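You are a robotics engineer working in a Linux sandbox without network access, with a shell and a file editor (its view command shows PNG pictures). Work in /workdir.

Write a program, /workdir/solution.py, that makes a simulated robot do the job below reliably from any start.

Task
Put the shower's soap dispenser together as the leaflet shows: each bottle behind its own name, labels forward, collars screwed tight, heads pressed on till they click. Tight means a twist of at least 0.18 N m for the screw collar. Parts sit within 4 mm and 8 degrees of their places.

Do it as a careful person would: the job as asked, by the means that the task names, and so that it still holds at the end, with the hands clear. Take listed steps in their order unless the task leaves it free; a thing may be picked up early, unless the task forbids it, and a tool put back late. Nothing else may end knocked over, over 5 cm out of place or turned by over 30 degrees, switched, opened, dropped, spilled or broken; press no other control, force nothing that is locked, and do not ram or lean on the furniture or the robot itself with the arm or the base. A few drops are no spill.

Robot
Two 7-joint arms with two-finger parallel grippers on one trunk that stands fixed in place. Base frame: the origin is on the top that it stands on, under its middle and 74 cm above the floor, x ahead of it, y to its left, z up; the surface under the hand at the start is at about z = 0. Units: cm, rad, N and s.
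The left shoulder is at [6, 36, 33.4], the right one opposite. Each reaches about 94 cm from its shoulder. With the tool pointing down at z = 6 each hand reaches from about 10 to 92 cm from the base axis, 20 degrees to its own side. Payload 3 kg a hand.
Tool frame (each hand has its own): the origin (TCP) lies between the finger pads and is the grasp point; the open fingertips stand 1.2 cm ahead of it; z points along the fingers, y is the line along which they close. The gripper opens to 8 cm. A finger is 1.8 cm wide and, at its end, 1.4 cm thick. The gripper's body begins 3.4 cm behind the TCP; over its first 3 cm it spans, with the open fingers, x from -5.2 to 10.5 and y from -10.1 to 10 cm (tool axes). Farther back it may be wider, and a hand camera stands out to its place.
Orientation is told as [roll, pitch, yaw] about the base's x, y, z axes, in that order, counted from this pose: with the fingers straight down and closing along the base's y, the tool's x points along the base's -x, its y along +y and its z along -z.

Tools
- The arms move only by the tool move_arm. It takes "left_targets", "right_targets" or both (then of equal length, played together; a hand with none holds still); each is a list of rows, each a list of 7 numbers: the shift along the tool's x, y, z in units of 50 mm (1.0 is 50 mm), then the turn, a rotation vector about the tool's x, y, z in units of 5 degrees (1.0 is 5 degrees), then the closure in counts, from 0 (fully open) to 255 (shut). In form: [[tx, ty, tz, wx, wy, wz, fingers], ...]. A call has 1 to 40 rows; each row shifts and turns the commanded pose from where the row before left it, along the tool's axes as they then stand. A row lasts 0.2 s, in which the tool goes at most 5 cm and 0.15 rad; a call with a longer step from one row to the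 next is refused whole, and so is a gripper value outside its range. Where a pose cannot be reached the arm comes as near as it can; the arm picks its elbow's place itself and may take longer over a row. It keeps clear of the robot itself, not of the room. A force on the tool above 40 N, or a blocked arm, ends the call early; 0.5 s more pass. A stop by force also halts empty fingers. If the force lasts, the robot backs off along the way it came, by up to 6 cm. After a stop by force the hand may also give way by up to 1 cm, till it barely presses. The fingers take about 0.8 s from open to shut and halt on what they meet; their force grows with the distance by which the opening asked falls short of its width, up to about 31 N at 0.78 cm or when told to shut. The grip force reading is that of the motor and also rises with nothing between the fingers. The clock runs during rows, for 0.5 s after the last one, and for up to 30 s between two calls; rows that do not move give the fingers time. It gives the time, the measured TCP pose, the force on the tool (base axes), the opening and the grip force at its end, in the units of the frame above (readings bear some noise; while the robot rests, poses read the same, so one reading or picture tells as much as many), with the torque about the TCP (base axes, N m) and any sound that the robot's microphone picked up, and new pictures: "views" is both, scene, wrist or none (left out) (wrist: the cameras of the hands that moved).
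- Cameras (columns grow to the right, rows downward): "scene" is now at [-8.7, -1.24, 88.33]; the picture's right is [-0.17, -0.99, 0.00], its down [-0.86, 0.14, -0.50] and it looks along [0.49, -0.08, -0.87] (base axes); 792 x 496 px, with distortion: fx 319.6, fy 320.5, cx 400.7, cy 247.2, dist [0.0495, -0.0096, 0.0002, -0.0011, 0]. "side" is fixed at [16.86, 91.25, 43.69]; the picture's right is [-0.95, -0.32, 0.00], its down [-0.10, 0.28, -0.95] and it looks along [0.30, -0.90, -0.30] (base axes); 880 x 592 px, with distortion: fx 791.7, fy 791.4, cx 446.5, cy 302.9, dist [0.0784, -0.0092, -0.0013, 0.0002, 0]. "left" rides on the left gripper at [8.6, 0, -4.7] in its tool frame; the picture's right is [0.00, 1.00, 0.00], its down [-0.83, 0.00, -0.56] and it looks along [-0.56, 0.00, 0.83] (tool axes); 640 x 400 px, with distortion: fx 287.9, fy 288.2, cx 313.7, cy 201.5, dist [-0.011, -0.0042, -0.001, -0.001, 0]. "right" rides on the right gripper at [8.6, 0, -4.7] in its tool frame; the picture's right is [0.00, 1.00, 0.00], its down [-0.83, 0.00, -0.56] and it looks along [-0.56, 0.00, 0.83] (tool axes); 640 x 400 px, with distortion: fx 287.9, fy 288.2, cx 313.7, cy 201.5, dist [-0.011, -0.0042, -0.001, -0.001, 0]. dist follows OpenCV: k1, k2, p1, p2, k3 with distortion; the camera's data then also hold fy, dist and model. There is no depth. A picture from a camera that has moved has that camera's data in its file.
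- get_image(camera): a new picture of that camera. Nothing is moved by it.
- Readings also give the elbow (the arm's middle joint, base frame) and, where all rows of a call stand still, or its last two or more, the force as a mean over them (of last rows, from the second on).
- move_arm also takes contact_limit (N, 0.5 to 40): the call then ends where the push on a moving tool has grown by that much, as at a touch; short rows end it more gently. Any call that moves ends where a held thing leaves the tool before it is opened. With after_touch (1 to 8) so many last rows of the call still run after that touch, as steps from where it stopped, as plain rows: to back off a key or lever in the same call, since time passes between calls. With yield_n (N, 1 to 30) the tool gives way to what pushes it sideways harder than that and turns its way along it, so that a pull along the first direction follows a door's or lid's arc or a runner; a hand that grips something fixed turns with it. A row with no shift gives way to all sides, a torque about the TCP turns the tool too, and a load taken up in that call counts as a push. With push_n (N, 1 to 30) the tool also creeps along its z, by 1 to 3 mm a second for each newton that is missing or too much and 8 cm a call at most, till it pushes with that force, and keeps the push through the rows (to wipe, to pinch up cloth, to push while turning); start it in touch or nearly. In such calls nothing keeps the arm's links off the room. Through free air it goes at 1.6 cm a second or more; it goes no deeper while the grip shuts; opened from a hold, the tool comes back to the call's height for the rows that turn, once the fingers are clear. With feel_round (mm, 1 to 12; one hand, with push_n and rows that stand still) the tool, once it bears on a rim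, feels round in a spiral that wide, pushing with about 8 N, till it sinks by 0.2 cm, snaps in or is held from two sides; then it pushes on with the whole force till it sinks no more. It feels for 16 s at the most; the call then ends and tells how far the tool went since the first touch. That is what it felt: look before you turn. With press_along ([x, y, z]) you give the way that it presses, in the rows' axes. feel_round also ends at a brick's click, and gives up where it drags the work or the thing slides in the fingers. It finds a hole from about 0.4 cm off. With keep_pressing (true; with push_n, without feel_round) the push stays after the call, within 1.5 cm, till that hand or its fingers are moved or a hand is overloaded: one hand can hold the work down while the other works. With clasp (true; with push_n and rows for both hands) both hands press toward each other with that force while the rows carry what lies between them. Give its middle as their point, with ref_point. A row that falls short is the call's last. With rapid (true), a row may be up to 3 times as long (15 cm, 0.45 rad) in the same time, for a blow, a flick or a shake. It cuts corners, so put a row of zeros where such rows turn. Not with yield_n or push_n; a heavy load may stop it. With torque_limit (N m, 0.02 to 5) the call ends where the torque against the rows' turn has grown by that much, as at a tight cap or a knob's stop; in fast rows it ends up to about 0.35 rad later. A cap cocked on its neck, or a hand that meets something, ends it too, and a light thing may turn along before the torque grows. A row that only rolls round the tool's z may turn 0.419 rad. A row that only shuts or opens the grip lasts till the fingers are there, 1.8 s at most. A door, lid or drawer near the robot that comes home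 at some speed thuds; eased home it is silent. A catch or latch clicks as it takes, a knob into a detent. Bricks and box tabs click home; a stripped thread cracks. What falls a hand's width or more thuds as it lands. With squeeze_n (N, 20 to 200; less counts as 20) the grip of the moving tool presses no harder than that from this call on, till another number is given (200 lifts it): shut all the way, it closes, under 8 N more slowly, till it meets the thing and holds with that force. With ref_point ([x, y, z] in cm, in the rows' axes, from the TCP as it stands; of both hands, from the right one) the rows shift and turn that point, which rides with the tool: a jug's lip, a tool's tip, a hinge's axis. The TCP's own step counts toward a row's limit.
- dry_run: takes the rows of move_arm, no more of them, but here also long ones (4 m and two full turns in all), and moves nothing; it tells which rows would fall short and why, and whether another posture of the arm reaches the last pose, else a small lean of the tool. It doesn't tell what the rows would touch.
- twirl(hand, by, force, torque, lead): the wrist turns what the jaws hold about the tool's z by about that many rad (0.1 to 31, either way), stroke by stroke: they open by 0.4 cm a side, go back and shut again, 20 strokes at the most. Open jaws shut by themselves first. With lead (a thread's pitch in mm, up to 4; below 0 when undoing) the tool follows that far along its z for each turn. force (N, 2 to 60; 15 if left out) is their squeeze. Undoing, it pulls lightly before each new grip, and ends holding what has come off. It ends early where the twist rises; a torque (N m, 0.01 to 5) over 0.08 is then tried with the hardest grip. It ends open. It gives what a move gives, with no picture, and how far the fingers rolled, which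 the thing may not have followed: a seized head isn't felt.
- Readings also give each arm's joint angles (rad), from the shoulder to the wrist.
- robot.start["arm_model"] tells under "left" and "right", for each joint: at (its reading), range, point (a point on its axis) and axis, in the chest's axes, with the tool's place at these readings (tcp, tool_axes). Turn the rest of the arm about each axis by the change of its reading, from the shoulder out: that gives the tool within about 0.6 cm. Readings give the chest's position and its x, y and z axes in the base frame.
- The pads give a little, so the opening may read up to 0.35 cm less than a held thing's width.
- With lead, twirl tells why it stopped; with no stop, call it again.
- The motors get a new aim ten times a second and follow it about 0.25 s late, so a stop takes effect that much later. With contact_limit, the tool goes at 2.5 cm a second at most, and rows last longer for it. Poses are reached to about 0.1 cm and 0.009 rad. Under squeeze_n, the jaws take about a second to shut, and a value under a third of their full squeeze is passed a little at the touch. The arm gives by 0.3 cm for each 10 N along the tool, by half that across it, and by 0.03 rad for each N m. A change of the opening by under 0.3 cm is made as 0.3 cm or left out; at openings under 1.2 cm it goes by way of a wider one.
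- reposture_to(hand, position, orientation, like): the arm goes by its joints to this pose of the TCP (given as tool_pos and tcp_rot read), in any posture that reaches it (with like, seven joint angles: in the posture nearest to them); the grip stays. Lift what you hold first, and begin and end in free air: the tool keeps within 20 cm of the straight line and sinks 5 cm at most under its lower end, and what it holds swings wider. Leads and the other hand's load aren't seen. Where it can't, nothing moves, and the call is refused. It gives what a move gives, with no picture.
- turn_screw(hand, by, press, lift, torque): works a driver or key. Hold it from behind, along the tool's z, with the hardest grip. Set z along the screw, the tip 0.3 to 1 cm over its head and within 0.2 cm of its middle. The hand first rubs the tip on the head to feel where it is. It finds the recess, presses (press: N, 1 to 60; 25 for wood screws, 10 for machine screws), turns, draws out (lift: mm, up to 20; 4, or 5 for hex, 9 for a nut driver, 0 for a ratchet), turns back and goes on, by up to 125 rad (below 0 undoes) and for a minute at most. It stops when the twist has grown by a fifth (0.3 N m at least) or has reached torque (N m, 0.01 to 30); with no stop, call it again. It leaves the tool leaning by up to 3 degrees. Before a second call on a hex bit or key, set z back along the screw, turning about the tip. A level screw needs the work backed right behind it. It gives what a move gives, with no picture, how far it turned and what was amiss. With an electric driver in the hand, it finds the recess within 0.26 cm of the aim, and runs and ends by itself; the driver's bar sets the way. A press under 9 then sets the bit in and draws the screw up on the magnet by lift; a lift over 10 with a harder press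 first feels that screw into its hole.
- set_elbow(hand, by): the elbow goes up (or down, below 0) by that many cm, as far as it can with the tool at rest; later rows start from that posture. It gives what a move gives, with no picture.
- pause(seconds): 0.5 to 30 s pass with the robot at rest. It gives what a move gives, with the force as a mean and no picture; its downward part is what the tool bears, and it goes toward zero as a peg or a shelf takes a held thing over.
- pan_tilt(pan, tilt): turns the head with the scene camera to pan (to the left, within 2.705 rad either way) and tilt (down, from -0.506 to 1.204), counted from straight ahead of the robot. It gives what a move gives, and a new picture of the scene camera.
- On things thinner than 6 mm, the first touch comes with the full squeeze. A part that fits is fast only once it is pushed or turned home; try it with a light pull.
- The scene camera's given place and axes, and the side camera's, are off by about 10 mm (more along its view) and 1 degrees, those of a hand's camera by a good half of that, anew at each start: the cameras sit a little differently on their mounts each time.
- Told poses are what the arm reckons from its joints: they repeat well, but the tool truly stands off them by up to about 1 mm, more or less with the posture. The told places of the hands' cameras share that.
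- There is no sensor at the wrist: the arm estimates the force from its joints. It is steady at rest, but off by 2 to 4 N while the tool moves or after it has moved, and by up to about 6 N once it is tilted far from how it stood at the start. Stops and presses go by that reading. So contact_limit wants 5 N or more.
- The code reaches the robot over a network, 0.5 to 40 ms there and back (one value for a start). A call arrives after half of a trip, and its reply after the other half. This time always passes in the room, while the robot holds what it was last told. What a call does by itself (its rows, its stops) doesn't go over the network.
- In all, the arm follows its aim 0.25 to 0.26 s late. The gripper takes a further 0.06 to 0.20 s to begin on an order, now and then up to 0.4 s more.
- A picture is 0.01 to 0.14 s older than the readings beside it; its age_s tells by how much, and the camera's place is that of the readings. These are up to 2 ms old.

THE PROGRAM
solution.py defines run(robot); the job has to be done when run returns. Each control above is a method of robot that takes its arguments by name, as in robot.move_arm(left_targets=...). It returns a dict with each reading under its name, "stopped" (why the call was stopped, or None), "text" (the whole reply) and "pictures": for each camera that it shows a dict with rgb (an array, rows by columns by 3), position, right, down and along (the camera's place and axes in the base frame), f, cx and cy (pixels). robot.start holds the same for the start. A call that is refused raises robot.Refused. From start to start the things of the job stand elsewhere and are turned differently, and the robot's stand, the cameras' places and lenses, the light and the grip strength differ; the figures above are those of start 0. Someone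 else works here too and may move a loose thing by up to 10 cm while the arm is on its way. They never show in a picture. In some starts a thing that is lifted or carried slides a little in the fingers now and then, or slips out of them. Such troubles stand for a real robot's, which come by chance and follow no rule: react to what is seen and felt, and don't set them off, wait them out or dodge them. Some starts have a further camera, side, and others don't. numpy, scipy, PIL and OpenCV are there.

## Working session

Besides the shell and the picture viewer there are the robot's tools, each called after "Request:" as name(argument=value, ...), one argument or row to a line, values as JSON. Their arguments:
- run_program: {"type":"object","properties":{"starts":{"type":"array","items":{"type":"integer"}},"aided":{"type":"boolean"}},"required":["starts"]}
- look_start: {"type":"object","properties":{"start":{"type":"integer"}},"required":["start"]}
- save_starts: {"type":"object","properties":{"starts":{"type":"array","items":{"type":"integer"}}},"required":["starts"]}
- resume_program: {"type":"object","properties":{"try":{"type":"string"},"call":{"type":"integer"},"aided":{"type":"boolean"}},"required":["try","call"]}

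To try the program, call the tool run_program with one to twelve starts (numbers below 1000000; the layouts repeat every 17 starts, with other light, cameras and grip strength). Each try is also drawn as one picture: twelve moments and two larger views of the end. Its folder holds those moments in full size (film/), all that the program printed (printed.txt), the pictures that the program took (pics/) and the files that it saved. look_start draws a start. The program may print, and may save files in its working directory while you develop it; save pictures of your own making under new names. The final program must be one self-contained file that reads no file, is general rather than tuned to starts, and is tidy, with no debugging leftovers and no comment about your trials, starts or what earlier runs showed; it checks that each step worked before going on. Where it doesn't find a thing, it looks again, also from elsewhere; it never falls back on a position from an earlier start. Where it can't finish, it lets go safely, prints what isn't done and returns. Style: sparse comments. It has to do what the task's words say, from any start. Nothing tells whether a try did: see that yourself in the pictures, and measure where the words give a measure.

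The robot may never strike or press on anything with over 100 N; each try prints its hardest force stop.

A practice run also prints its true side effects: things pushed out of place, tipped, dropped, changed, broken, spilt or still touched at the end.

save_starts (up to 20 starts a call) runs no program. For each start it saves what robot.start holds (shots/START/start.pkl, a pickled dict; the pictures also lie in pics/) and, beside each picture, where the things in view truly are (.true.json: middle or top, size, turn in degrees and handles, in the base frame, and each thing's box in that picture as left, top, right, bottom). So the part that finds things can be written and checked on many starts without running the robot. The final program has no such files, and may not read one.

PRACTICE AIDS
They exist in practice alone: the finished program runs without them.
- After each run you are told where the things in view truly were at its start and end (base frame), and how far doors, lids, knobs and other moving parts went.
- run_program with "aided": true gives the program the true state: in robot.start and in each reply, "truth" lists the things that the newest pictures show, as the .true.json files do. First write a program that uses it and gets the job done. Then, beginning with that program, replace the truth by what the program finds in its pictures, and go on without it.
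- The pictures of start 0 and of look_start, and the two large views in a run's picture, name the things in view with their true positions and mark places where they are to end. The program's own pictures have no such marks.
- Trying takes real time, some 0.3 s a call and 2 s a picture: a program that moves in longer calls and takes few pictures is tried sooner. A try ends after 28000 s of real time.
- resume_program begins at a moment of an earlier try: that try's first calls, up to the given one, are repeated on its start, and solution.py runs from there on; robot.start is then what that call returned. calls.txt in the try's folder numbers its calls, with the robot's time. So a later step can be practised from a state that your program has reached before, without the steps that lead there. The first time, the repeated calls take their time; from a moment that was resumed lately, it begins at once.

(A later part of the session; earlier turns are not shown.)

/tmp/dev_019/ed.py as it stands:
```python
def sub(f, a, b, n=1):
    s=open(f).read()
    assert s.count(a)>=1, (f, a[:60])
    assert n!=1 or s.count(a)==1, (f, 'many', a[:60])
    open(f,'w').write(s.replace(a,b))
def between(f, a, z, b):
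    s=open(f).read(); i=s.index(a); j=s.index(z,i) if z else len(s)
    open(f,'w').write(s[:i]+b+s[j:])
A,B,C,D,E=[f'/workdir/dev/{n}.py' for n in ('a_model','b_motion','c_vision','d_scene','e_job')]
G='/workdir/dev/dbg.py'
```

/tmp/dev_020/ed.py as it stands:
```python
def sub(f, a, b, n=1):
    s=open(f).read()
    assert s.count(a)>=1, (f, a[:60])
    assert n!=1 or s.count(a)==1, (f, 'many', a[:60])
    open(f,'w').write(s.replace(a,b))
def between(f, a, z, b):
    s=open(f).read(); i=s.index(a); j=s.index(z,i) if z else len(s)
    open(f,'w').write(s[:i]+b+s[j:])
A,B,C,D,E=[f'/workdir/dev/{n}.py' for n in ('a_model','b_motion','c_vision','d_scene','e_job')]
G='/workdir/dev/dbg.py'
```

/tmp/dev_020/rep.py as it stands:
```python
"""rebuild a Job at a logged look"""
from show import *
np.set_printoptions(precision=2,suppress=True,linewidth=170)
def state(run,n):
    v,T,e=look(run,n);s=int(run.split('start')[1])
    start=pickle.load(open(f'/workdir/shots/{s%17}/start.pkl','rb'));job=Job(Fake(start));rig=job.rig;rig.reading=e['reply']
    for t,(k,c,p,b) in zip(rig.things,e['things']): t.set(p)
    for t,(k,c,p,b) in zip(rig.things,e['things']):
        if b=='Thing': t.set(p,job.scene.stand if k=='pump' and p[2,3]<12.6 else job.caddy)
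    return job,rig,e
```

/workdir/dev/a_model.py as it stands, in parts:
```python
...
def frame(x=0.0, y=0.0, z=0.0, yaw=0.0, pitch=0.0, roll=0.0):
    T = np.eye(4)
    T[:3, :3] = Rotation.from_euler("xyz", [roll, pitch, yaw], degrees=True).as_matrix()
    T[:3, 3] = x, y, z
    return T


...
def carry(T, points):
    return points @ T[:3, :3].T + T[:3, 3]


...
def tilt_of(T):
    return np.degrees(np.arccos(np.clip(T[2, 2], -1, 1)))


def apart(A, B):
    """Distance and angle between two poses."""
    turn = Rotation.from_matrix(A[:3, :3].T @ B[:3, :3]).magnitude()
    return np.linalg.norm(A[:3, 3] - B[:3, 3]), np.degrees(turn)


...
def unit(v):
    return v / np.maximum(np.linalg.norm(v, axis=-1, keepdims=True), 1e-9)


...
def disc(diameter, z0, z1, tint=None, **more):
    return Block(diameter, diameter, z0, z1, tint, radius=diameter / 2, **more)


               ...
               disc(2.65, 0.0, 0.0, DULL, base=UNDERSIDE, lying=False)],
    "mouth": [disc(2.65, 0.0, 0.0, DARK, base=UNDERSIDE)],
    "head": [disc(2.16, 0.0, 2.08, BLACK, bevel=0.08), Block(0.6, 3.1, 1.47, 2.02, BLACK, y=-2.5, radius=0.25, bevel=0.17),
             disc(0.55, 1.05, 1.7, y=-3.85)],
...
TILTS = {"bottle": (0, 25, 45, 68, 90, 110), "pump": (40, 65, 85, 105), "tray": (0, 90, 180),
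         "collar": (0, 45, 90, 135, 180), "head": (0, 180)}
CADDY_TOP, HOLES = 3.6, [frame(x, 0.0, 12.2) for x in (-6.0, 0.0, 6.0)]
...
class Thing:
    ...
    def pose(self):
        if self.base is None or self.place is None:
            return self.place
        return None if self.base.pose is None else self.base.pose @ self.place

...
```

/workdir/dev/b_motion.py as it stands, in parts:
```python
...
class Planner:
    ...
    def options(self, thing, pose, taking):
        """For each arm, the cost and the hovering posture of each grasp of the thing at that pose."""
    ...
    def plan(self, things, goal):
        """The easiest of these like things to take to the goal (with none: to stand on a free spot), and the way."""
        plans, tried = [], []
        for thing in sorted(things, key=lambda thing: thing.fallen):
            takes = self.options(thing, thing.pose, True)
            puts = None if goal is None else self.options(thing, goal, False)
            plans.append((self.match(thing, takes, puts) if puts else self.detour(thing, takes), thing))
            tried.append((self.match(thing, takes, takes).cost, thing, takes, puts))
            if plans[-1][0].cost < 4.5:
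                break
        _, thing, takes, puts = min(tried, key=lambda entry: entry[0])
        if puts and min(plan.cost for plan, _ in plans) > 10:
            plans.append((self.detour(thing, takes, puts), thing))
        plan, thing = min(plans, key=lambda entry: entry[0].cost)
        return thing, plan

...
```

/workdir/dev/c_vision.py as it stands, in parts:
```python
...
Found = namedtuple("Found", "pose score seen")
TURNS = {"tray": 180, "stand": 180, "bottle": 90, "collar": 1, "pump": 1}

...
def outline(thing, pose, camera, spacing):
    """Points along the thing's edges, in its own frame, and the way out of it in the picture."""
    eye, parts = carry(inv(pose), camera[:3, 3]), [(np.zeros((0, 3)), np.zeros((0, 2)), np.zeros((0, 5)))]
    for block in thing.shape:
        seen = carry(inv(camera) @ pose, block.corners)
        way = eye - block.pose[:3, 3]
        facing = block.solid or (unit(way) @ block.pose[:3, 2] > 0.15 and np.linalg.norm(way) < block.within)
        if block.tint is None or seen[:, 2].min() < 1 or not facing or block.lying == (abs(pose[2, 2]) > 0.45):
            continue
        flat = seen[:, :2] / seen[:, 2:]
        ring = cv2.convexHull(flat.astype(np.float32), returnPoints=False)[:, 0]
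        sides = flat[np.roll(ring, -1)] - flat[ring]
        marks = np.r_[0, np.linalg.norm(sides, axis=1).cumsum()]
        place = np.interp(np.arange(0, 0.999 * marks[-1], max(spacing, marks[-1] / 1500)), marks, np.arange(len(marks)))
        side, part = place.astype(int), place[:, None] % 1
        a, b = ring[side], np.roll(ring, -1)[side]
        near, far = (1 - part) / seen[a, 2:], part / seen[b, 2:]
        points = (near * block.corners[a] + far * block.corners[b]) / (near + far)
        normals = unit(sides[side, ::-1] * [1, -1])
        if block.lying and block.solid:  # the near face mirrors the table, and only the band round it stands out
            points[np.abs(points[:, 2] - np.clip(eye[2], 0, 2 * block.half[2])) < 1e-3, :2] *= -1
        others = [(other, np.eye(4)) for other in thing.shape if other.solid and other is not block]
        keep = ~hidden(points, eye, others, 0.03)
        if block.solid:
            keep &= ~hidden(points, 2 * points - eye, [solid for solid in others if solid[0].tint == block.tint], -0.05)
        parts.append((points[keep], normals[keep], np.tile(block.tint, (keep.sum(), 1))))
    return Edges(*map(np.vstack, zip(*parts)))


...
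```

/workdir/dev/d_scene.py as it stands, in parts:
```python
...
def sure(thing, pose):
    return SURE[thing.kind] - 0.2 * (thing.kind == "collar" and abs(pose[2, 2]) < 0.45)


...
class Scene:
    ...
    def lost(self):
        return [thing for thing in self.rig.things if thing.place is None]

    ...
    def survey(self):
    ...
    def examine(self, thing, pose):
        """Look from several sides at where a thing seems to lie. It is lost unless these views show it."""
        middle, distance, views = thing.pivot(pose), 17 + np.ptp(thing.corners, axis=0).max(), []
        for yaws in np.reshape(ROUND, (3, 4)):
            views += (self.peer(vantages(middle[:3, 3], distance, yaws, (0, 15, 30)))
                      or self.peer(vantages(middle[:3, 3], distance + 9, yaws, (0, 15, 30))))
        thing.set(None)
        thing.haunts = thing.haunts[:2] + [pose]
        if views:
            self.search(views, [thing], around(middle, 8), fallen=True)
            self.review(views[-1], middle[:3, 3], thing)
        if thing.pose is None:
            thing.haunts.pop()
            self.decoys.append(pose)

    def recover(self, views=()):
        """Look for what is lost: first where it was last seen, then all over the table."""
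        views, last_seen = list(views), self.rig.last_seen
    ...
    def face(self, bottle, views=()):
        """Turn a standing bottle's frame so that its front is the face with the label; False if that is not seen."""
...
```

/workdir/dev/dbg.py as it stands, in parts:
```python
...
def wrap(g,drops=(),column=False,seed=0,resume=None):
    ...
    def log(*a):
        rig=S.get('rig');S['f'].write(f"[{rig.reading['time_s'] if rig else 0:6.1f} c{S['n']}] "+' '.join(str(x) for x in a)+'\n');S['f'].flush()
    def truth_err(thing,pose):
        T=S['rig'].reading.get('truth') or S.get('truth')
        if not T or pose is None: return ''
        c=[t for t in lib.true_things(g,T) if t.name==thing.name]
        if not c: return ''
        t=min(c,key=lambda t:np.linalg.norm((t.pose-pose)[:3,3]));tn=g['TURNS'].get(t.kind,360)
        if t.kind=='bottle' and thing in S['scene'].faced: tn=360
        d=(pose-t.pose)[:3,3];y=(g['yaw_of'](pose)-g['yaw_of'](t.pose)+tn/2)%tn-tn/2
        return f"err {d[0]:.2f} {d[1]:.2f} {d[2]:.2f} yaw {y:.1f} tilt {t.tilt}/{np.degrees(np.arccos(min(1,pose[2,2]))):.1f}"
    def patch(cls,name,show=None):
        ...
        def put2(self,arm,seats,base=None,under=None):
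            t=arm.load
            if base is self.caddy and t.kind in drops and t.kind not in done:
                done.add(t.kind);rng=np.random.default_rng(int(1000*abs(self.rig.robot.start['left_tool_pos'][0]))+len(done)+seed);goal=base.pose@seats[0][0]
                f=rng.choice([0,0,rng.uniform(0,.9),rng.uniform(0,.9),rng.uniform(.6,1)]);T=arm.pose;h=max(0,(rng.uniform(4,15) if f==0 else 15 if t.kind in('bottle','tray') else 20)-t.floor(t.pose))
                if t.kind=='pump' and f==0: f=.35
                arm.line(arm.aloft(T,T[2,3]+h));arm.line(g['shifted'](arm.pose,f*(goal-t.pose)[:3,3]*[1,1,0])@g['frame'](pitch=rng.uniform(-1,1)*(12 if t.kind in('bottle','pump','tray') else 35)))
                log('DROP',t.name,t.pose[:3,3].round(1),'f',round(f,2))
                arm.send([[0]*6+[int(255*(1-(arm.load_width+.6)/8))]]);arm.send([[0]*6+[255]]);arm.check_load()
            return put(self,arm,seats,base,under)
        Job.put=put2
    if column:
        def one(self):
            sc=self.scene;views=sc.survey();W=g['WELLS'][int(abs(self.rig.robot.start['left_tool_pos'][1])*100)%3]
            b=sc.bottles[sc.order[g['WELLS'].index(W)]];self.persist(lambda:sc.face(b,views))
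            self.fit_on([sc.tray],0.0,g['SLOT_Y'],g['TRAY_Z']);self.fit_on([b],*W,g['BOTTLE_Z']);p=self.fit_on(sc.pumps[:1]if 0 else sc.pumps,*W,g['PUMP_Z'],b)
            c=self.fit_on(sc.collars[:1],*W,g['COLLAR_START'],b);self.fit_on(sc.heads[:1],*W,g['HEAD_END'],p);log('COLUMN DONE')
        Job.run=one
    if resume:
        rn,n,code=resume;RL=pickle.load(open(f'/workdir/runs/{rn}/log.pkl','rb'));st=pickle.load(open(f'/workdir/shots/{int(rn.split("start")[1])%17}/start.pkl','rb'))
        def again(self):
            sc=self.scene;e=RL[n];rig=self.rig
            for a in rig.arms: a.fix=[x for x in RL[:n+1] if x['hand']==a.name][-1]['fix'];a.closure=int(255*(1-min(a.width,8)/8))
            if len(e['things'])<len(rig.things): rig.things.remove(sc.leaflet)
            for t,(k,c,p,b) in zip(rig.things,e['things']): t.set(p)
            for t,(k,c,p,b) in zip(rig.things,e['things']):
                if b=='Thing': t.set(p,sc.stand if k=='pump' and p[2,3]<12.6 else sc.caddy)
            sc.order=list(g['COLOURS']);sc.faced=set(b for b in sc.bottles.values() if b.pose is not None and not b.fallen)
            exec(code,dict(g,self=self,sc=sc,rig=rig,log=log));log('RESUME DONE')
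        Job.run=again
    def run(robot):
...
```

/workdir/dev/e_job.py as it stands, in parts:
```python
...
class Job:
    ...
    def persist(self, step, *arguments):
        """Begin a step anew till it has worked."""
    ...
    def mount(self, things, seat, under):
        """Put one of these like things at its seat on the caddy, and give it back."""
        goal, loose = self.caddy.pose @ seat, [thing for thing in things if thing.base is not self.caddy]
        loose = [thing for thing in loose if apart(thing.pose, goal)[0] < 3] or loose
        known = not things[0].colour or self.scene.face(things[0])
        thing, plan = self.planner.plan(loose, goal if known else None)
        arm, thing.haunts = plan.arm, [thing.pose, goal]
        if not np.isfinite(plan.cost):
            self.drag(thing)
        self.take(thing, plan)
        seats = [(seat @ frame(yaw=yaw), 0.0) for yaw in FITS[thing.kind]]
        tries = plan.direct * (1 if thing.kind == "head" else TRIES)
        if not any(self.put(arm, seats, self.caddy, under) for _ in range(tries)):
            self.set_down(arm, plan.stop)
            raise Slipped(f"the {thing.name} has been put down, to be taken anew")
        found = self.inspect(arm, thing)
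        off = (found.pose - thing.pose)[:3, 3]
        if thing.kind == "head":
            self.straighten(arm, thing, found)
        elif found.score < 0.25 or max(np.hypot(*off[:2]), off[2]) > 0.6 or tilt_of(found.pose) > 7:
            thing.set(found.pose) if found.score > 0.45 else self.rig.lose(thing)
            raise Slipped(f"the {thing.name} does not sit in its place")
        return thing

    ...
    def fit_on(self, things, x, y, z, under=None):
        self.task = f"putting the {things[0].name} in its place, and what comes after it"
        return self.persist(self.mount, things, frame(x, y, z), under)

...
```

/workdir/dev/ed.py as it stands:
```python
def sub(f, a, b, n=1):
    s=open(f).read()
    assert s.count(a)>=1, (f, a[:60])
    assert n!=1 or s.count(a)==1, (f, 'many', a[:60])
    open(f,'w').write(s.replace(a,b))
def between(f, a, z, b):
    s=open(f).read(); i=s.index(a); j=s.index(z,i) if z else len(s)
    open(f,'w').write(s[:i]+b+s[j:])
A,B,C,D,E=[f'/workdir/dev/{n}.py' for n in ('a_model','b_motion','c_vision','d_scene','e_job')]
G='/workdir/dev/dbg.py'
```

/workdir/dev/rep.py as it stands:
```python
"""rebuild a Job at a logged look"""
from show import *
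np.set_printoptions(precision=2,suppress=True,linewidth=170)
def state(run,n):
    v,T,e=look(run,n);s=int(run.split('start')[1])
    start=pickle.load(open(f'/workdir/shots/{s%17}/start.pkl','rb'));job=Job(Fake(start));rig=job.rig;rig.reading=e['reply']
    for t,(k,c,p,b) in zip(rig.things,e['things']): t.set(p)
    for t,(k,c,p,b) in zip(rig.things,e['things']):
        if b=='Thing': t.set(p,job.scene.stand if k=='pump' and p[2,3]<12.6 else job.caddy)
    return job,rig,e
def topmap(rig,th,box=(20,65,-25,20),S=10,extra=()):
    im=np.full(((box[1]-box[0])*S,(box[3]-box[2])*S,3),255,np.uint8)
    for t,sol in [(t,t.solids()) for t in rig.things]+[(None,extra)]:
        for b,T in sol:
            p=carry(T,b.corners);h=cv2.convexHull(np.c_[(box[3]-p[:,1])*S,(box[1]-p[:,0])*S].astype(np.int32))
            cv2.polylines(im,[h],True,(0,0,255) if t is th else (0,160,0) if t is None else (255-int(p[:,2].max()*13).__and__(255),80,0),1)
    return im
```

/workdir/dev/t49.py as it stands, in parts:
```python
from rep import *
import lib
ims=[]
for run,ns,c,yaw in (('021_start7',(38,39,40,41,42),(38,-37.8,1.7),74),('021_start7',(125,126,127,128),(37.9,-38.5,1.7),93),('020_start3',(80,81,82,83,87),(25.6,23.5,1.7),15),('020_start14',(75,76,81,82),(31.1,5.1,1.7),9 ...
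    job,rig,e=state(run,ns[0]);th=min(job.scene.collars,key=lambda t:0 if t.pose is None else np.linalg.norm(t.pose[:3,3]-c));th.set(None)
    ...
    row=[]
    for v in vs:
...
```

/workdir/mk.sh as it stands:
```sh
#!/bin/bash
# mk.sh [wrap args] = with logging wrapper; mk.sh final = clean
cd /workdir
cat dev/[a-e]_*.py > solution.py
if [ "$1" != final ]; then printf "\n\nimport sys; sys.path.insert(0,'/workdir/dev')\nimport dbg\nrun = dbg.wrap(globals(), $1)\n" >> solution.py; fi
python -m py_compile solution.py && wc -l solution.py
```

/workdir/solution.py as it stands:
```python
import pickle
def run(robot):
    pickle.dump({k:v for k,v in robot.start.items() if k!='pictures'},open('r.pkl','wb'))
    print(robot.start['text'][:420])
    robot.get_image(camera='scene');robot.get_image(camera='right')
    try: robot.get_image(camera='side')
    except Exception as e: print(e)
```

View /workdir/v/a.png

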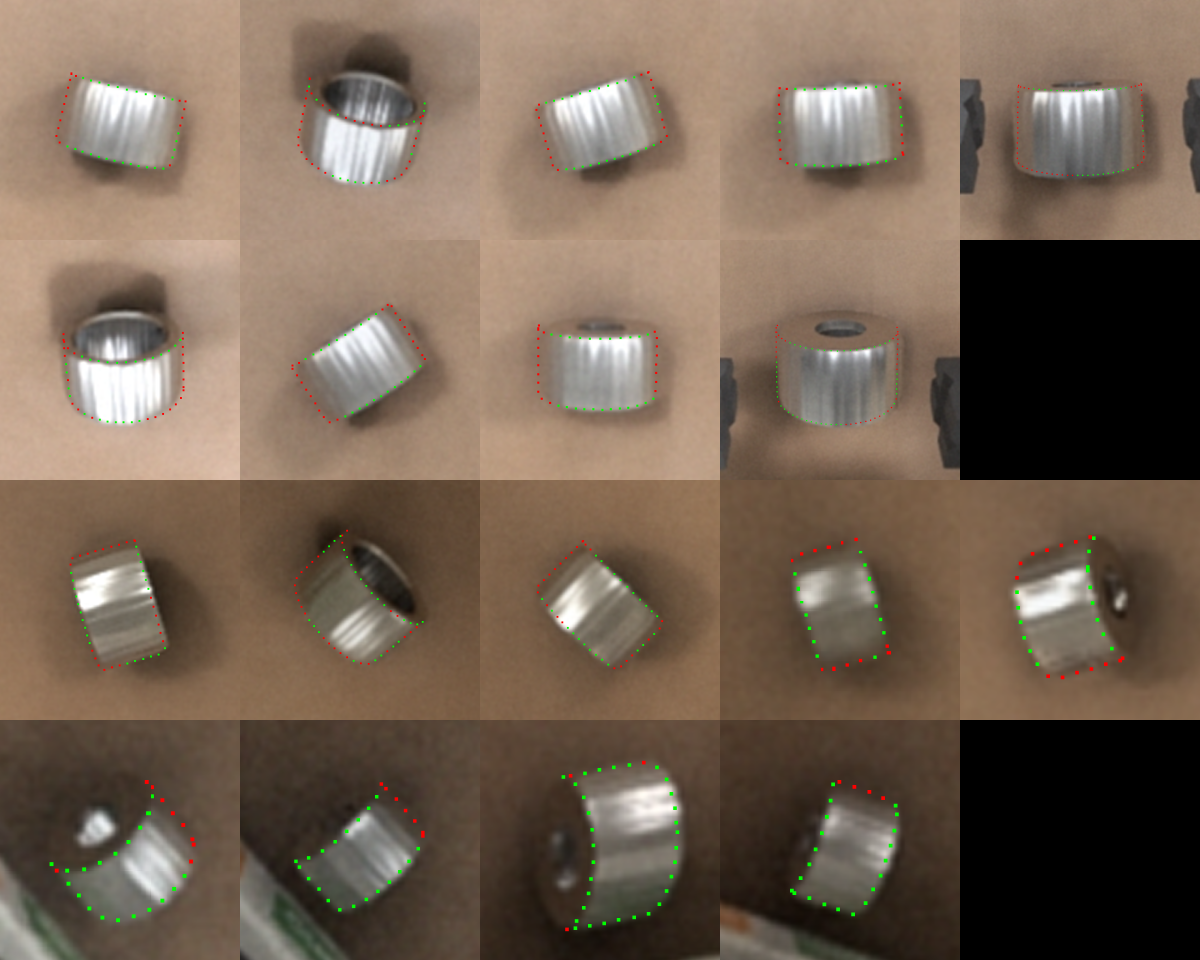

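```bash
cd /workdir/dev && cat > /tmp/e6.py <<'EOF'
import sys; sys.path.insert(0,'/workdir/dev')
from ed import *
sub(A,'''    "mouth": [disc(2.65, 0.0, 0.0, DARK, base=UNDERSIDE)],\n''','')
sub(A,'"collar": (0, 45, 90, 135, 180)','"collar": (0, 45, 90, 180, 225)')
sub(C,'''        seen = carry(inv(camera) @ pose, block.corners)
        way = eye''','''        corners = block.corners
        if block.lying:  # all but a band of it mirrors the table
            corners = corners[unit(corners[:, :2]) @ unit(unit(eye[:2]) + unit(pose[2, :2]) + 1e-6) > PALEZONE]
        seen = carry(inv(camera) @ pose, corners)
        way = eye''')
sub(C,"(near * block.corners[a] + far * block.corners[b])","(near * corners[a] + far * corners[b])")
between(C,"        if block.lying and block.solid:","        others = ","        if block.lying:\n            points[:, :2] = block.radius * unit(points[:, :2])\n")
sub(C,'TURNS = {','PALEZONE = 0.6\nTURNS = {')
EOF
python /tmp/e6.py; for z in 0.5 0.7 0.6; do sed -i "s/^PALEZONE = .*/PALEZONE = $z/" c_vision.py; echo $z; python t49.py 2>&1 | sed 's/np.float64//g; s/array//g'; done
```

```text
0.5
021_start7 0.68 [ 37.97 -37.81   1.7 ] [(0.91), (0.63), (0.77), (0.81), (0.62)]
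021_start7 0.64 [ 37.88 -38.59   1.7 ] [(0.69), (0.69), (0.79), (0.55)]
020_start3 0.77 [25.67 23.43  1.7 ] [(0.96), (0.59), (0.9), (0.79), (0.87)]
020_start14 0.89 [31.38  5.13  1.7 ] [(0.94), (0.89), (0.92), (0.96)]
0.7
021_start7 0.77 [ 37.95 -37.9    1.7 ] [(0.82), (0.8), (0.91), (0.91), (0.72)]
021_start7 0.78 [ 37.88 -38.5    1.7 ] [(0.83), (0.93), (0.91), (0.64)]
020_start3 0.77 [25.7  23.44  1.7 ] [(0.86), (0.76), (0.76), (0.85), (0.94)]
020_start14 0.76 [31.27  5.12  1.7 ] [(0.75), (0.79), (0.85), (0.66)]
0.6
021_start7 0.69 [ 37.97 -37.82   1.7 ] [(0.8), (0.76), (0.78), (0.8), (0.62)]
021_start7 0.64 [ 37.88 -38.59   1.7 ] [(0.69), (0.69), (0.79), (0.55)]
020_start3 0.75 [25.84 23.46  1.7 ] [(0.98), (0.74), (0.64), (0.82), (0.92)]
020_start14 0.84 [31.32  5.12  1.7 ] [(0.85), (0.9), (0.86), (0.86)]
```

View /workdir/v/a.png

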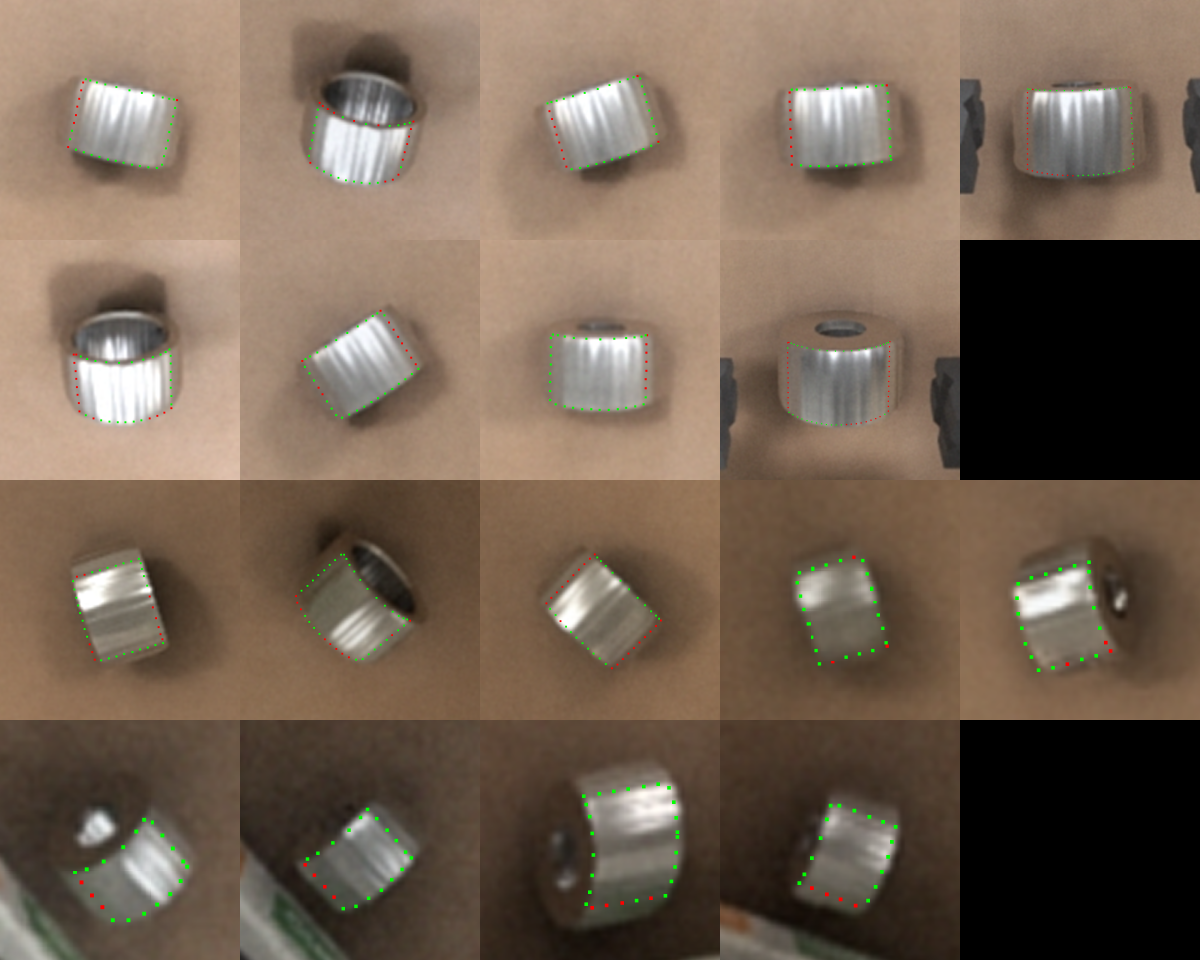

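```bash
cd /workdir/dev && cat > /tmp/e7.py <<'EOF'
import sys; sys.path.insert(0,'/workdir/dev')
from ed import *
sub(C,"PALEZONE = 0.6\n","")
sub(C,"> PALEZONE]","> 0.7]")
sub(D,'SURE[thing.kind] - 0.2 * (','SURE[thing.kind] - 0.1 * (')
sub(D,'''            self.decoys.append(pose)
''','''            self.decoys.append(pose)
        elif thing.kind == "collar" and tilt_of(thing.pose) > 60 < 180 - tilt_of(thing.pose) and thing.pose[:2, 2] @ pose[:2, 2] < 0:
            thing.set(thing.pose @ frame(z=1.9, roll=180))  # on its side it looks alike either way round
''')
sub(D,'tilt_of(thing.pose) > 60 < 180 - tilt_of(thing.pose)','on_side(thing.pose)')
sub(D,'abs(pose[2, 2]) < 0.45)','on_side(pose))')
sub(C,'block.lying == (abs(pose[2, 2]) > 0.45)','block.lying == (not on_side(pose))')
sub(A,'''def apart(A, B):''','''def on_side(T):
    return abs(T[2, 2]) < 0.45


def apart(A, B):''')
sub(E,'''        arm, thing.haunts = plan.arm, [thing.pose, goal]
''','''        arm, thing.haunts = plan.arm, [thing.pose, goal]
        tries = plan.direct * (1 if thing.kind == "head" or thing.fallen else TRIES)
''')
sub(E,'''        tries = plan.direct * (1 if thing.kind == "head" else TRIES)
''','')
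sub(G,"np.arccos(min(1,pose[2,2]))","np.arccos(np.clip(pose[2,2],-1,1))")
EOF
python /tmp/e7.py; cat t42.py; python t42.py 2>&1 | sed 's/np.float64//g; s/array//g' | cut -c1-220
```

```text
"""offline search for a lost thing: t42 run kind x,y views..."""
from rep import *
import time
def go(run,kind,p,groups,reach=8):
    for ns in groups:
        job,rig,e=state(run,ns[0]);sc=job.scene;th=[t for t in rig.things if t.kind==kind and t.pose is None] or [min([t for t in rig.things if t.kind==kind],key=lambda t:np.linalg.norm(t.pose[:2,3]-p))]
        th=th[0];th.set(None);V=[look(run,n)[0] for n in ns];t0=time.time()
        c=sc.candidates(th,V,around(frame(*p),reach),3,True)
        print(run,ns,f'{time.time()-t0:.0f}s',[(th.pivot(f.pose)[:3,3].round(1).tolist(),round(tilt_of(f.pose)),round(np.degrees(np.arctan2(f.pose[1,2],f.pose[0,2]))),round(f.score,2),f.seen) for f in c if sc.vacant(th,[f.pose])[0]][:5])
    return sc,th,V,c
if __name__=='__main__':
    go('020_start3','collar',(25.6,23.5),[(80,81,82),(83,),(87,88)])
    go('020_start14','collar',(31.1,5.1),[(75,76),(81,82,83)],25)
    go('020_start4','collar',(36.4,-18.5),[(72,),(76,77,78)],25)
    go('020_start9','pump',(39.5,2.5),[(80,),(81,82),(83,84,85)],25)
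020_start3 (80, 81, 82) 3s [([25.7, 23.4, 1.7], 90, -75, (0.72), 114), ([25.7, 23.4, 1.6], 90, -74, (0.7), 113)]
020_start3 (83,) 1s [([25.8, 23.4, 1.7], 90, -75, (0.92), 21), ([25.8, 23.4, 1.8], 90, -75, (0.83), 22)]
020_start3 (87, 88) 2s [([25.7, 23.5, 1.7], 90, 111, (0.78), 43), ([25.7, 23.5, 1.9], 91, 110, (0.75), 44)]
020_start14 (75, 76) 2s [([31.3, 5.1, 1.7], 90, -77, (0.83), 40), ([31.3, 5.1, 1.8], 91, -78, (0.77), 40)]
020_start14 (81, 82, 83) 3s [([31.0, 5.1, 1.7], 90, -76, (0.83), 64), ([31.0, 5.1, 1.6], 91, -76, (0.78), 64)]
020_start4 (72,) 1s []
020_start4 (76, 77, 78) 3s []
020_start9 (80,) 2s [([42.4, 3.3, 3.2], 105, -164, (0.82), 47), ([42.4, 3.3, 3.2], 107, -164, (0.81), 44), ([36.2, -12.4, 3.2], 40, 52, (0.73), 23), ([35.5, -11.8, 3.2], 40, 42, (0.71), 23), ([36.2, -12.4, 3.2], 40, 52, 
020_start9 (81, 82) 3s [([42.6, 3.9, 3.2], 105, -161, (0.87), 147), ([42.7, 3.9, 3.2], 106, -162, (0.84), 142), ([42.4, 5.9, 0.6], 85, -147, (0.82), 116), ([42.3, 5.8, 0.6], 86, -148, (0.79), 117), ([41.4, 4.3, 1.8], 67,
020_start9 (83, 84, 85) 5s [([42.3, 3.3, 3.7], 107, -164, (0.64), 282), ([42.2, 3.3, 3.2], 105, -163, (0.56), 277), ([63.6, -4.0, 4.2], 85, 174, (0.62), 77), ([61.2, -3.8, 4.2], 85, 174, (0.59), 100), ([59.0, -3.5, 4.2],
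```

```bash
cd /workdir; ./mk.sh "resume=('020_start7',85,'rig.last_seen[sc.collars[0]]=frame(39.3,-5.7,1.9,roll=180);b=[x for x in sc.bottles.values() if x.base][0];self.fit_on(sc.collars[:1],*b.place[:2,3],COLLAR_START,b)')"; cat > ev.sh <<'EOF'
#!/bin/bash
# ev.sh run [width] [lines]: events
grep -E "PRINT|FOUND|DROP|> take|> drag|> release|OFF|REFUSED|passed its limit|DONE|Error" /workdir/runs/$1/log.txt | grep -v "put down, to be" | cut -c1-${2:-130} | head -${3:-60}
EOF
chmod +x ev.sh
```

```text
1680 solution.py
```

Request:
resume_program(
  try="020_start7",
  call=315,
  aided=true,
)

```text
start 7: the program ran to its end; ended at 892 s after 174 calls; force stops 0; side effects: none; picture: runs/023_start7/film.png
truly, at the start (base frame, cm): dispenser caddy middle [39.0, 9.7, 1.8], turned 127.0 degrees; drip tray middle [18.8, 11.5, 1.1], turned -84.0 degrees; green dispenser bottle middle [49.6, 43.1, 6.1], turned -100.0 degrees; dip pump middle [44.6, -10.3, 8.8], turned -73.0 degrees; orange dispenser bottle middle [26.0, 28.9, 6.1], turned -138.0 degrees; dip pump middle [46.4, -16.0, 8.8], turned -73.0 degrees; blue dispenser bottle middle [50.7, 33.4, 6.1], turned -139.0 degrees; dip pump middle [48.2, -21.8, 8.8], turned -73.0 degrees; screw collar middle [35.0, -8.0, 1.0], turned 85.0 degrees; pump head middle [15.9, -3.2, 1.1], turned -90.0 degrees; screw collar middle [35.6, -15.8, 1.0], turned -38.0 degrees; pump head middle [28.5, -15.5, 1.1], turned -61.0 degrees; screw collar middle [34.2, -24.6, 1.0], turned 28.0 degrees; pump head middle [13.7, -9.3, 1.1], turned -61.0 degrees; leaflet middle [67.7, 39.1, 13.3], turned -94.0 degrees; pump stand middle [46.4, -16.0, 6.1], turned -73.0 degrees
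truly, at the end (base frame, cm): dispenser caddy middle [39.0, 9.7, 1.8], turned 127.0 degrees; drip tray middle [41.8, 11.7, 3.9], turned -53.0 degrees; green dispenser bottle middle [49.6, 43.1, 6.1], turned -100.0 degrees; dip pump middle [44.6, -10.3, 8.8], turned -73.0 degrees; orange dispenser bottle middle [26.0, 28.9, 6.1], turned -138.0 degrees; dip pump middle [32.1, 14.1, 9.8], turned -48.0 degrees; blue dispenser bottle middle [32.1, 14.1, 7.1], turned 127.0 degrees; dip pump middle [44.6, 34.2, 0.9], turned 106.0 degrees; screw collar middle [32.1, 14.1, 13.6], turned -156.0 degrees; pump head middle [15.9, -3.2, 1.1], turned -90.0 degrees; screw collar middle [35.6, -15.8, 1.0], turned -38.0 degrees; pump head middle [28.5, -15.5, 1.1], turned -61.0 degrees; screw collar middle [34.2, -24.6, 1.0], turned 28.0 degrees; pump head middle [13.7, -9.3, 1.1], turned -61.0 degrees
```

```bash
cd /workdir; ./ev.sh 023_start7
```

```text
[ 599.0 c13]   FOUND collar centre [39.3 -5.7  1. ] tilt 180
[ 599.0 c13] > drag collar [39.3 -5.7  1.9]
[ 629.4 c21] PRINT no hand could take the collar from where it was
[ 649.9 c35]   FOUND collar centre [32.8 -5.9  1. ] tilt 180
[ 649.9 c35] > take collar left cost 36.5 at [32.8 -5.9  1.9] lean 18 tilt 180 rel 162 w 3.35 direct False
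[ 702.1 c60] > release tcp z 1.91 over seat -0.20 tilt 110 floor 0.0
[ 720.3 c72]   FOUND collar centre [28.2 -3.6  1.9] tilt 91
[ 720.3 c72] > take collar right cost 6.7 at [28.4 -4.6  2. ] lean 28 tilt 91 rel -63 w 3.35 direct True
[ 805.1 c122] PRINT the collar does not go into its place
[ 823.2 c133] > release tcp z 2.00 over seat 0.15 tilt 30 floor 0.4
[ 847.9 c145]   FOUND collar centre [ 38.1 -39.1   0. ] tilt 0
[ 847.9 c145] > take collar right cost 3.1 at [ 38.1 -39.1   0. ] lean 15 tilt 0 rel 15 w 3.35 direct True
[ 882.8 c168] > release tcp z 14.44 over seat -0.01 tilt 0 floor 12.7
[ 885.8 c171] RESUME DONE
```

```bash
cd /workdir; sed -n '/c72\] > take/,/c122\]/p' runs/023_start7/log.txt | cut -c1-150 | head -24
```

```text
[ 720.3 c72] > take collar right cost 6.7 at [28.4 -4.6  2. ] lean 28 tilt 91 rel -63 w 3.35 direct True
[ 743.5 c79]     v15 follow collar s0.87 n34 moved 0.22/0.3 err 0.08 -1.05 2.66 yaw 0.0 tilt 90/90.8
[ 748.0 c83]     v16 follow collar s0.78 n64 moved 0.24/2.0 err 0.31 -0.97 2.66 yaw -0.0 tilt 90/90.8
[ 756.0 c89]     v17 turned collar s0.62 n85 moved 0.14/0.0 err 0.19 -1.01 2.56 yaw -0.0 tilt 90/90.8
[ 756.0 c89]     v17 turned collar s0.62 n87 moved 0.60/4.8 err 0.29 -1.51 3.18 yaw 0.1 tilt 90/98.0
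[ 756.0 c89]     v17 turned collar s0.62 n85 moved 0.13/0.9 err 0.19 -1.03 2.57 yaw 0.0 tilt 90/91.7
[ 756.0 c89] > put 24
[ 765.7 c93]     v18 turned collar s0.50 n138 moved 0.21/0.0 err 0.22 0.06 0.18 yaw 0.2 tilt 1/0.1
[ 765.7 c93]     v18 see_part blue bottle s0.83 n98 moved 0.01/0.0 err -0.07 -0.07 -0.00 yaw -0.7 tilt 0/0.0
[ 768.3 c95]     v19 turned collar s0.50 n138 moved 0.22/0.0 err 0.21 0.13 0.18 yaw 0.2 tilt 1/0.1
[ 768.3 c95]     v19 see_part blue bottle s0.85 n98 moved 0.02/0.0 err -0.08 -0.07 -0.00 yaw -0.7 tilt 0/0.0
[ 771.0 c97]     v20 turned collar s0.50 n138 moved 0.21/0.0 err 0.22 0.04 0.13 yaw 0.2 tilt 1/0.1
[ 771.0 c97]     v20 see_part blue bottle s0.84 n102 moved 0.02/0.0 err -0.10 -0.08 -0.00 yaw -0.7 tilt 0/0.0
[ 775.1 c99]    move_arm right stopped:  row 10 (right hand): TOUCH heard: None [32.1, 14.18, 15.72] [-1.7, -2.7, 1.5] 3.3
[ 776.1 c100]     v21 turned collar s0.32 n109 moved 0.20/0.0 err 0.20 0.07 0.14 yaw 0.2 tilt 0/0.5
[ 781.6 c104]    move_arm right stopped:  row 7 (right hand): TOUCH heard: None [32.24, 14.2, 14.12] [-2.7, -4.1, 1.8] 3.3
[ 781.6 c104]   lowered collar z 13.16 short 0.59 F [-2.7, -4.1, 1.8]
[ 782.5 c105]     v22 turned collar s0.35 n84 moved 0.06/0.0 err 0.05 -0.01 -0.07 yaw 0.3 tilt 1/0.0
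[ 786.9 c108]    move_arm right stopped:  row 7 (right hand): TOUCH heard: None [32.05, 14.16, 14.14] [-1.3, -2.3, 2.4] 3.3
[ 786.9 c108]   lowered collar z 13.18 short 0.61 F [-1.3, -2.3, 2.4]
[ 787.8 c109]     v23 turned collar s0.33 n85 moved 0.20/0.0 err 0.26 0.05 0.18 yaw 0.3 tilt 1/0.4
[ 792.0 c112]    move_arm right stopped:  row 7 (right hand): TOUCH heard: None [32.12, 14.29, 14.1] [-3.0, -2.0, 2.4] 3.3
[ 792.0 c112]   lowered collar z 13.14 short 0.57 F [-3.0, -2.0, 2.4]
[ 793.0 c113]     v24 turned collar s0.41 n83 moved 0.11/0.0 err 0.10 0.13 -0.09 yaw 0.2 tilt 0/0.2
```

```bash
cd /workdir/dev && cat > /tmp/e8.py <<'EOF'
import sys; sys.path.insert(0,'/workdir/dev')
from ed import *
sub(B,"            puts = None if goal is None else self.options(thing, goal, False)\n",
"""            stand_up_first = goal is None or thing.fallen and thing.kind in ("collar", "head")
            puts = None if stand_up_first else self.options(thing, goal, False)
""")
between(G,"        def one(self):","        Job.run=one",'''        def one(self):
            sc=self.scene;views=sc.survey();k=int(abs(self.rig.robot.start['left_tool_pos'][1])*100+seed)%3;W=g['WELLS']
            self.persist(lambda:[sc.face(b,views) for b in sc.bottles.values()]);under=None
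            self.fit_on([sc.tray],0.0,g['SLOT_Y'],g['TRAY_Z'])
            for kind,z in (('bottle','BOTTLE_Z'),('pump','PUMP_Z'),('collar','COLLAR_START'),('head','HEAD_END')):
                for j in range(3):
                    if kind=='bottle': k=(k+1)%3;t=sc.bottles[sc.order[k]]
                    else: t=getattr(sc,kind+'s')[(j+k)%3]
                    try:
                        t=self.fit_on([t],*W[k],g[z],pump if kind=='head' else under);log('STAGE DONE',kind,j);break
                    except g['Stuck'] as e:
                        log('PRINT STAGE FAILED',kind,e)
                        if any(a.load for a in self.rig.arms): raise
                        for x in sc.lost(): self.rig.things.remove(x)
                if kind=='bottle': under=t
                if kind=='pump': pump=t
            log('COLUMN DONE')
''')
sub(G,"f=rng.choice([0,0,rng.uniform(0,.9),rng.uniform(0,.9),rng.uniform(.6,1)])","f=rng.choice([0,0,0,0,rng.uniform(0,.5)])")
sub(G,"if t.kind=='pump' and f==0: f=.35","if t.kind=='pump' and f==0: f=rng.uniform(.05,.35)")
EOF
python /tmp/e8.py; cd ..; ./mk.sh "drops=('bottle','pump','collar','head'),column=True,seed=1"
```

```text
1681 solution.py
```

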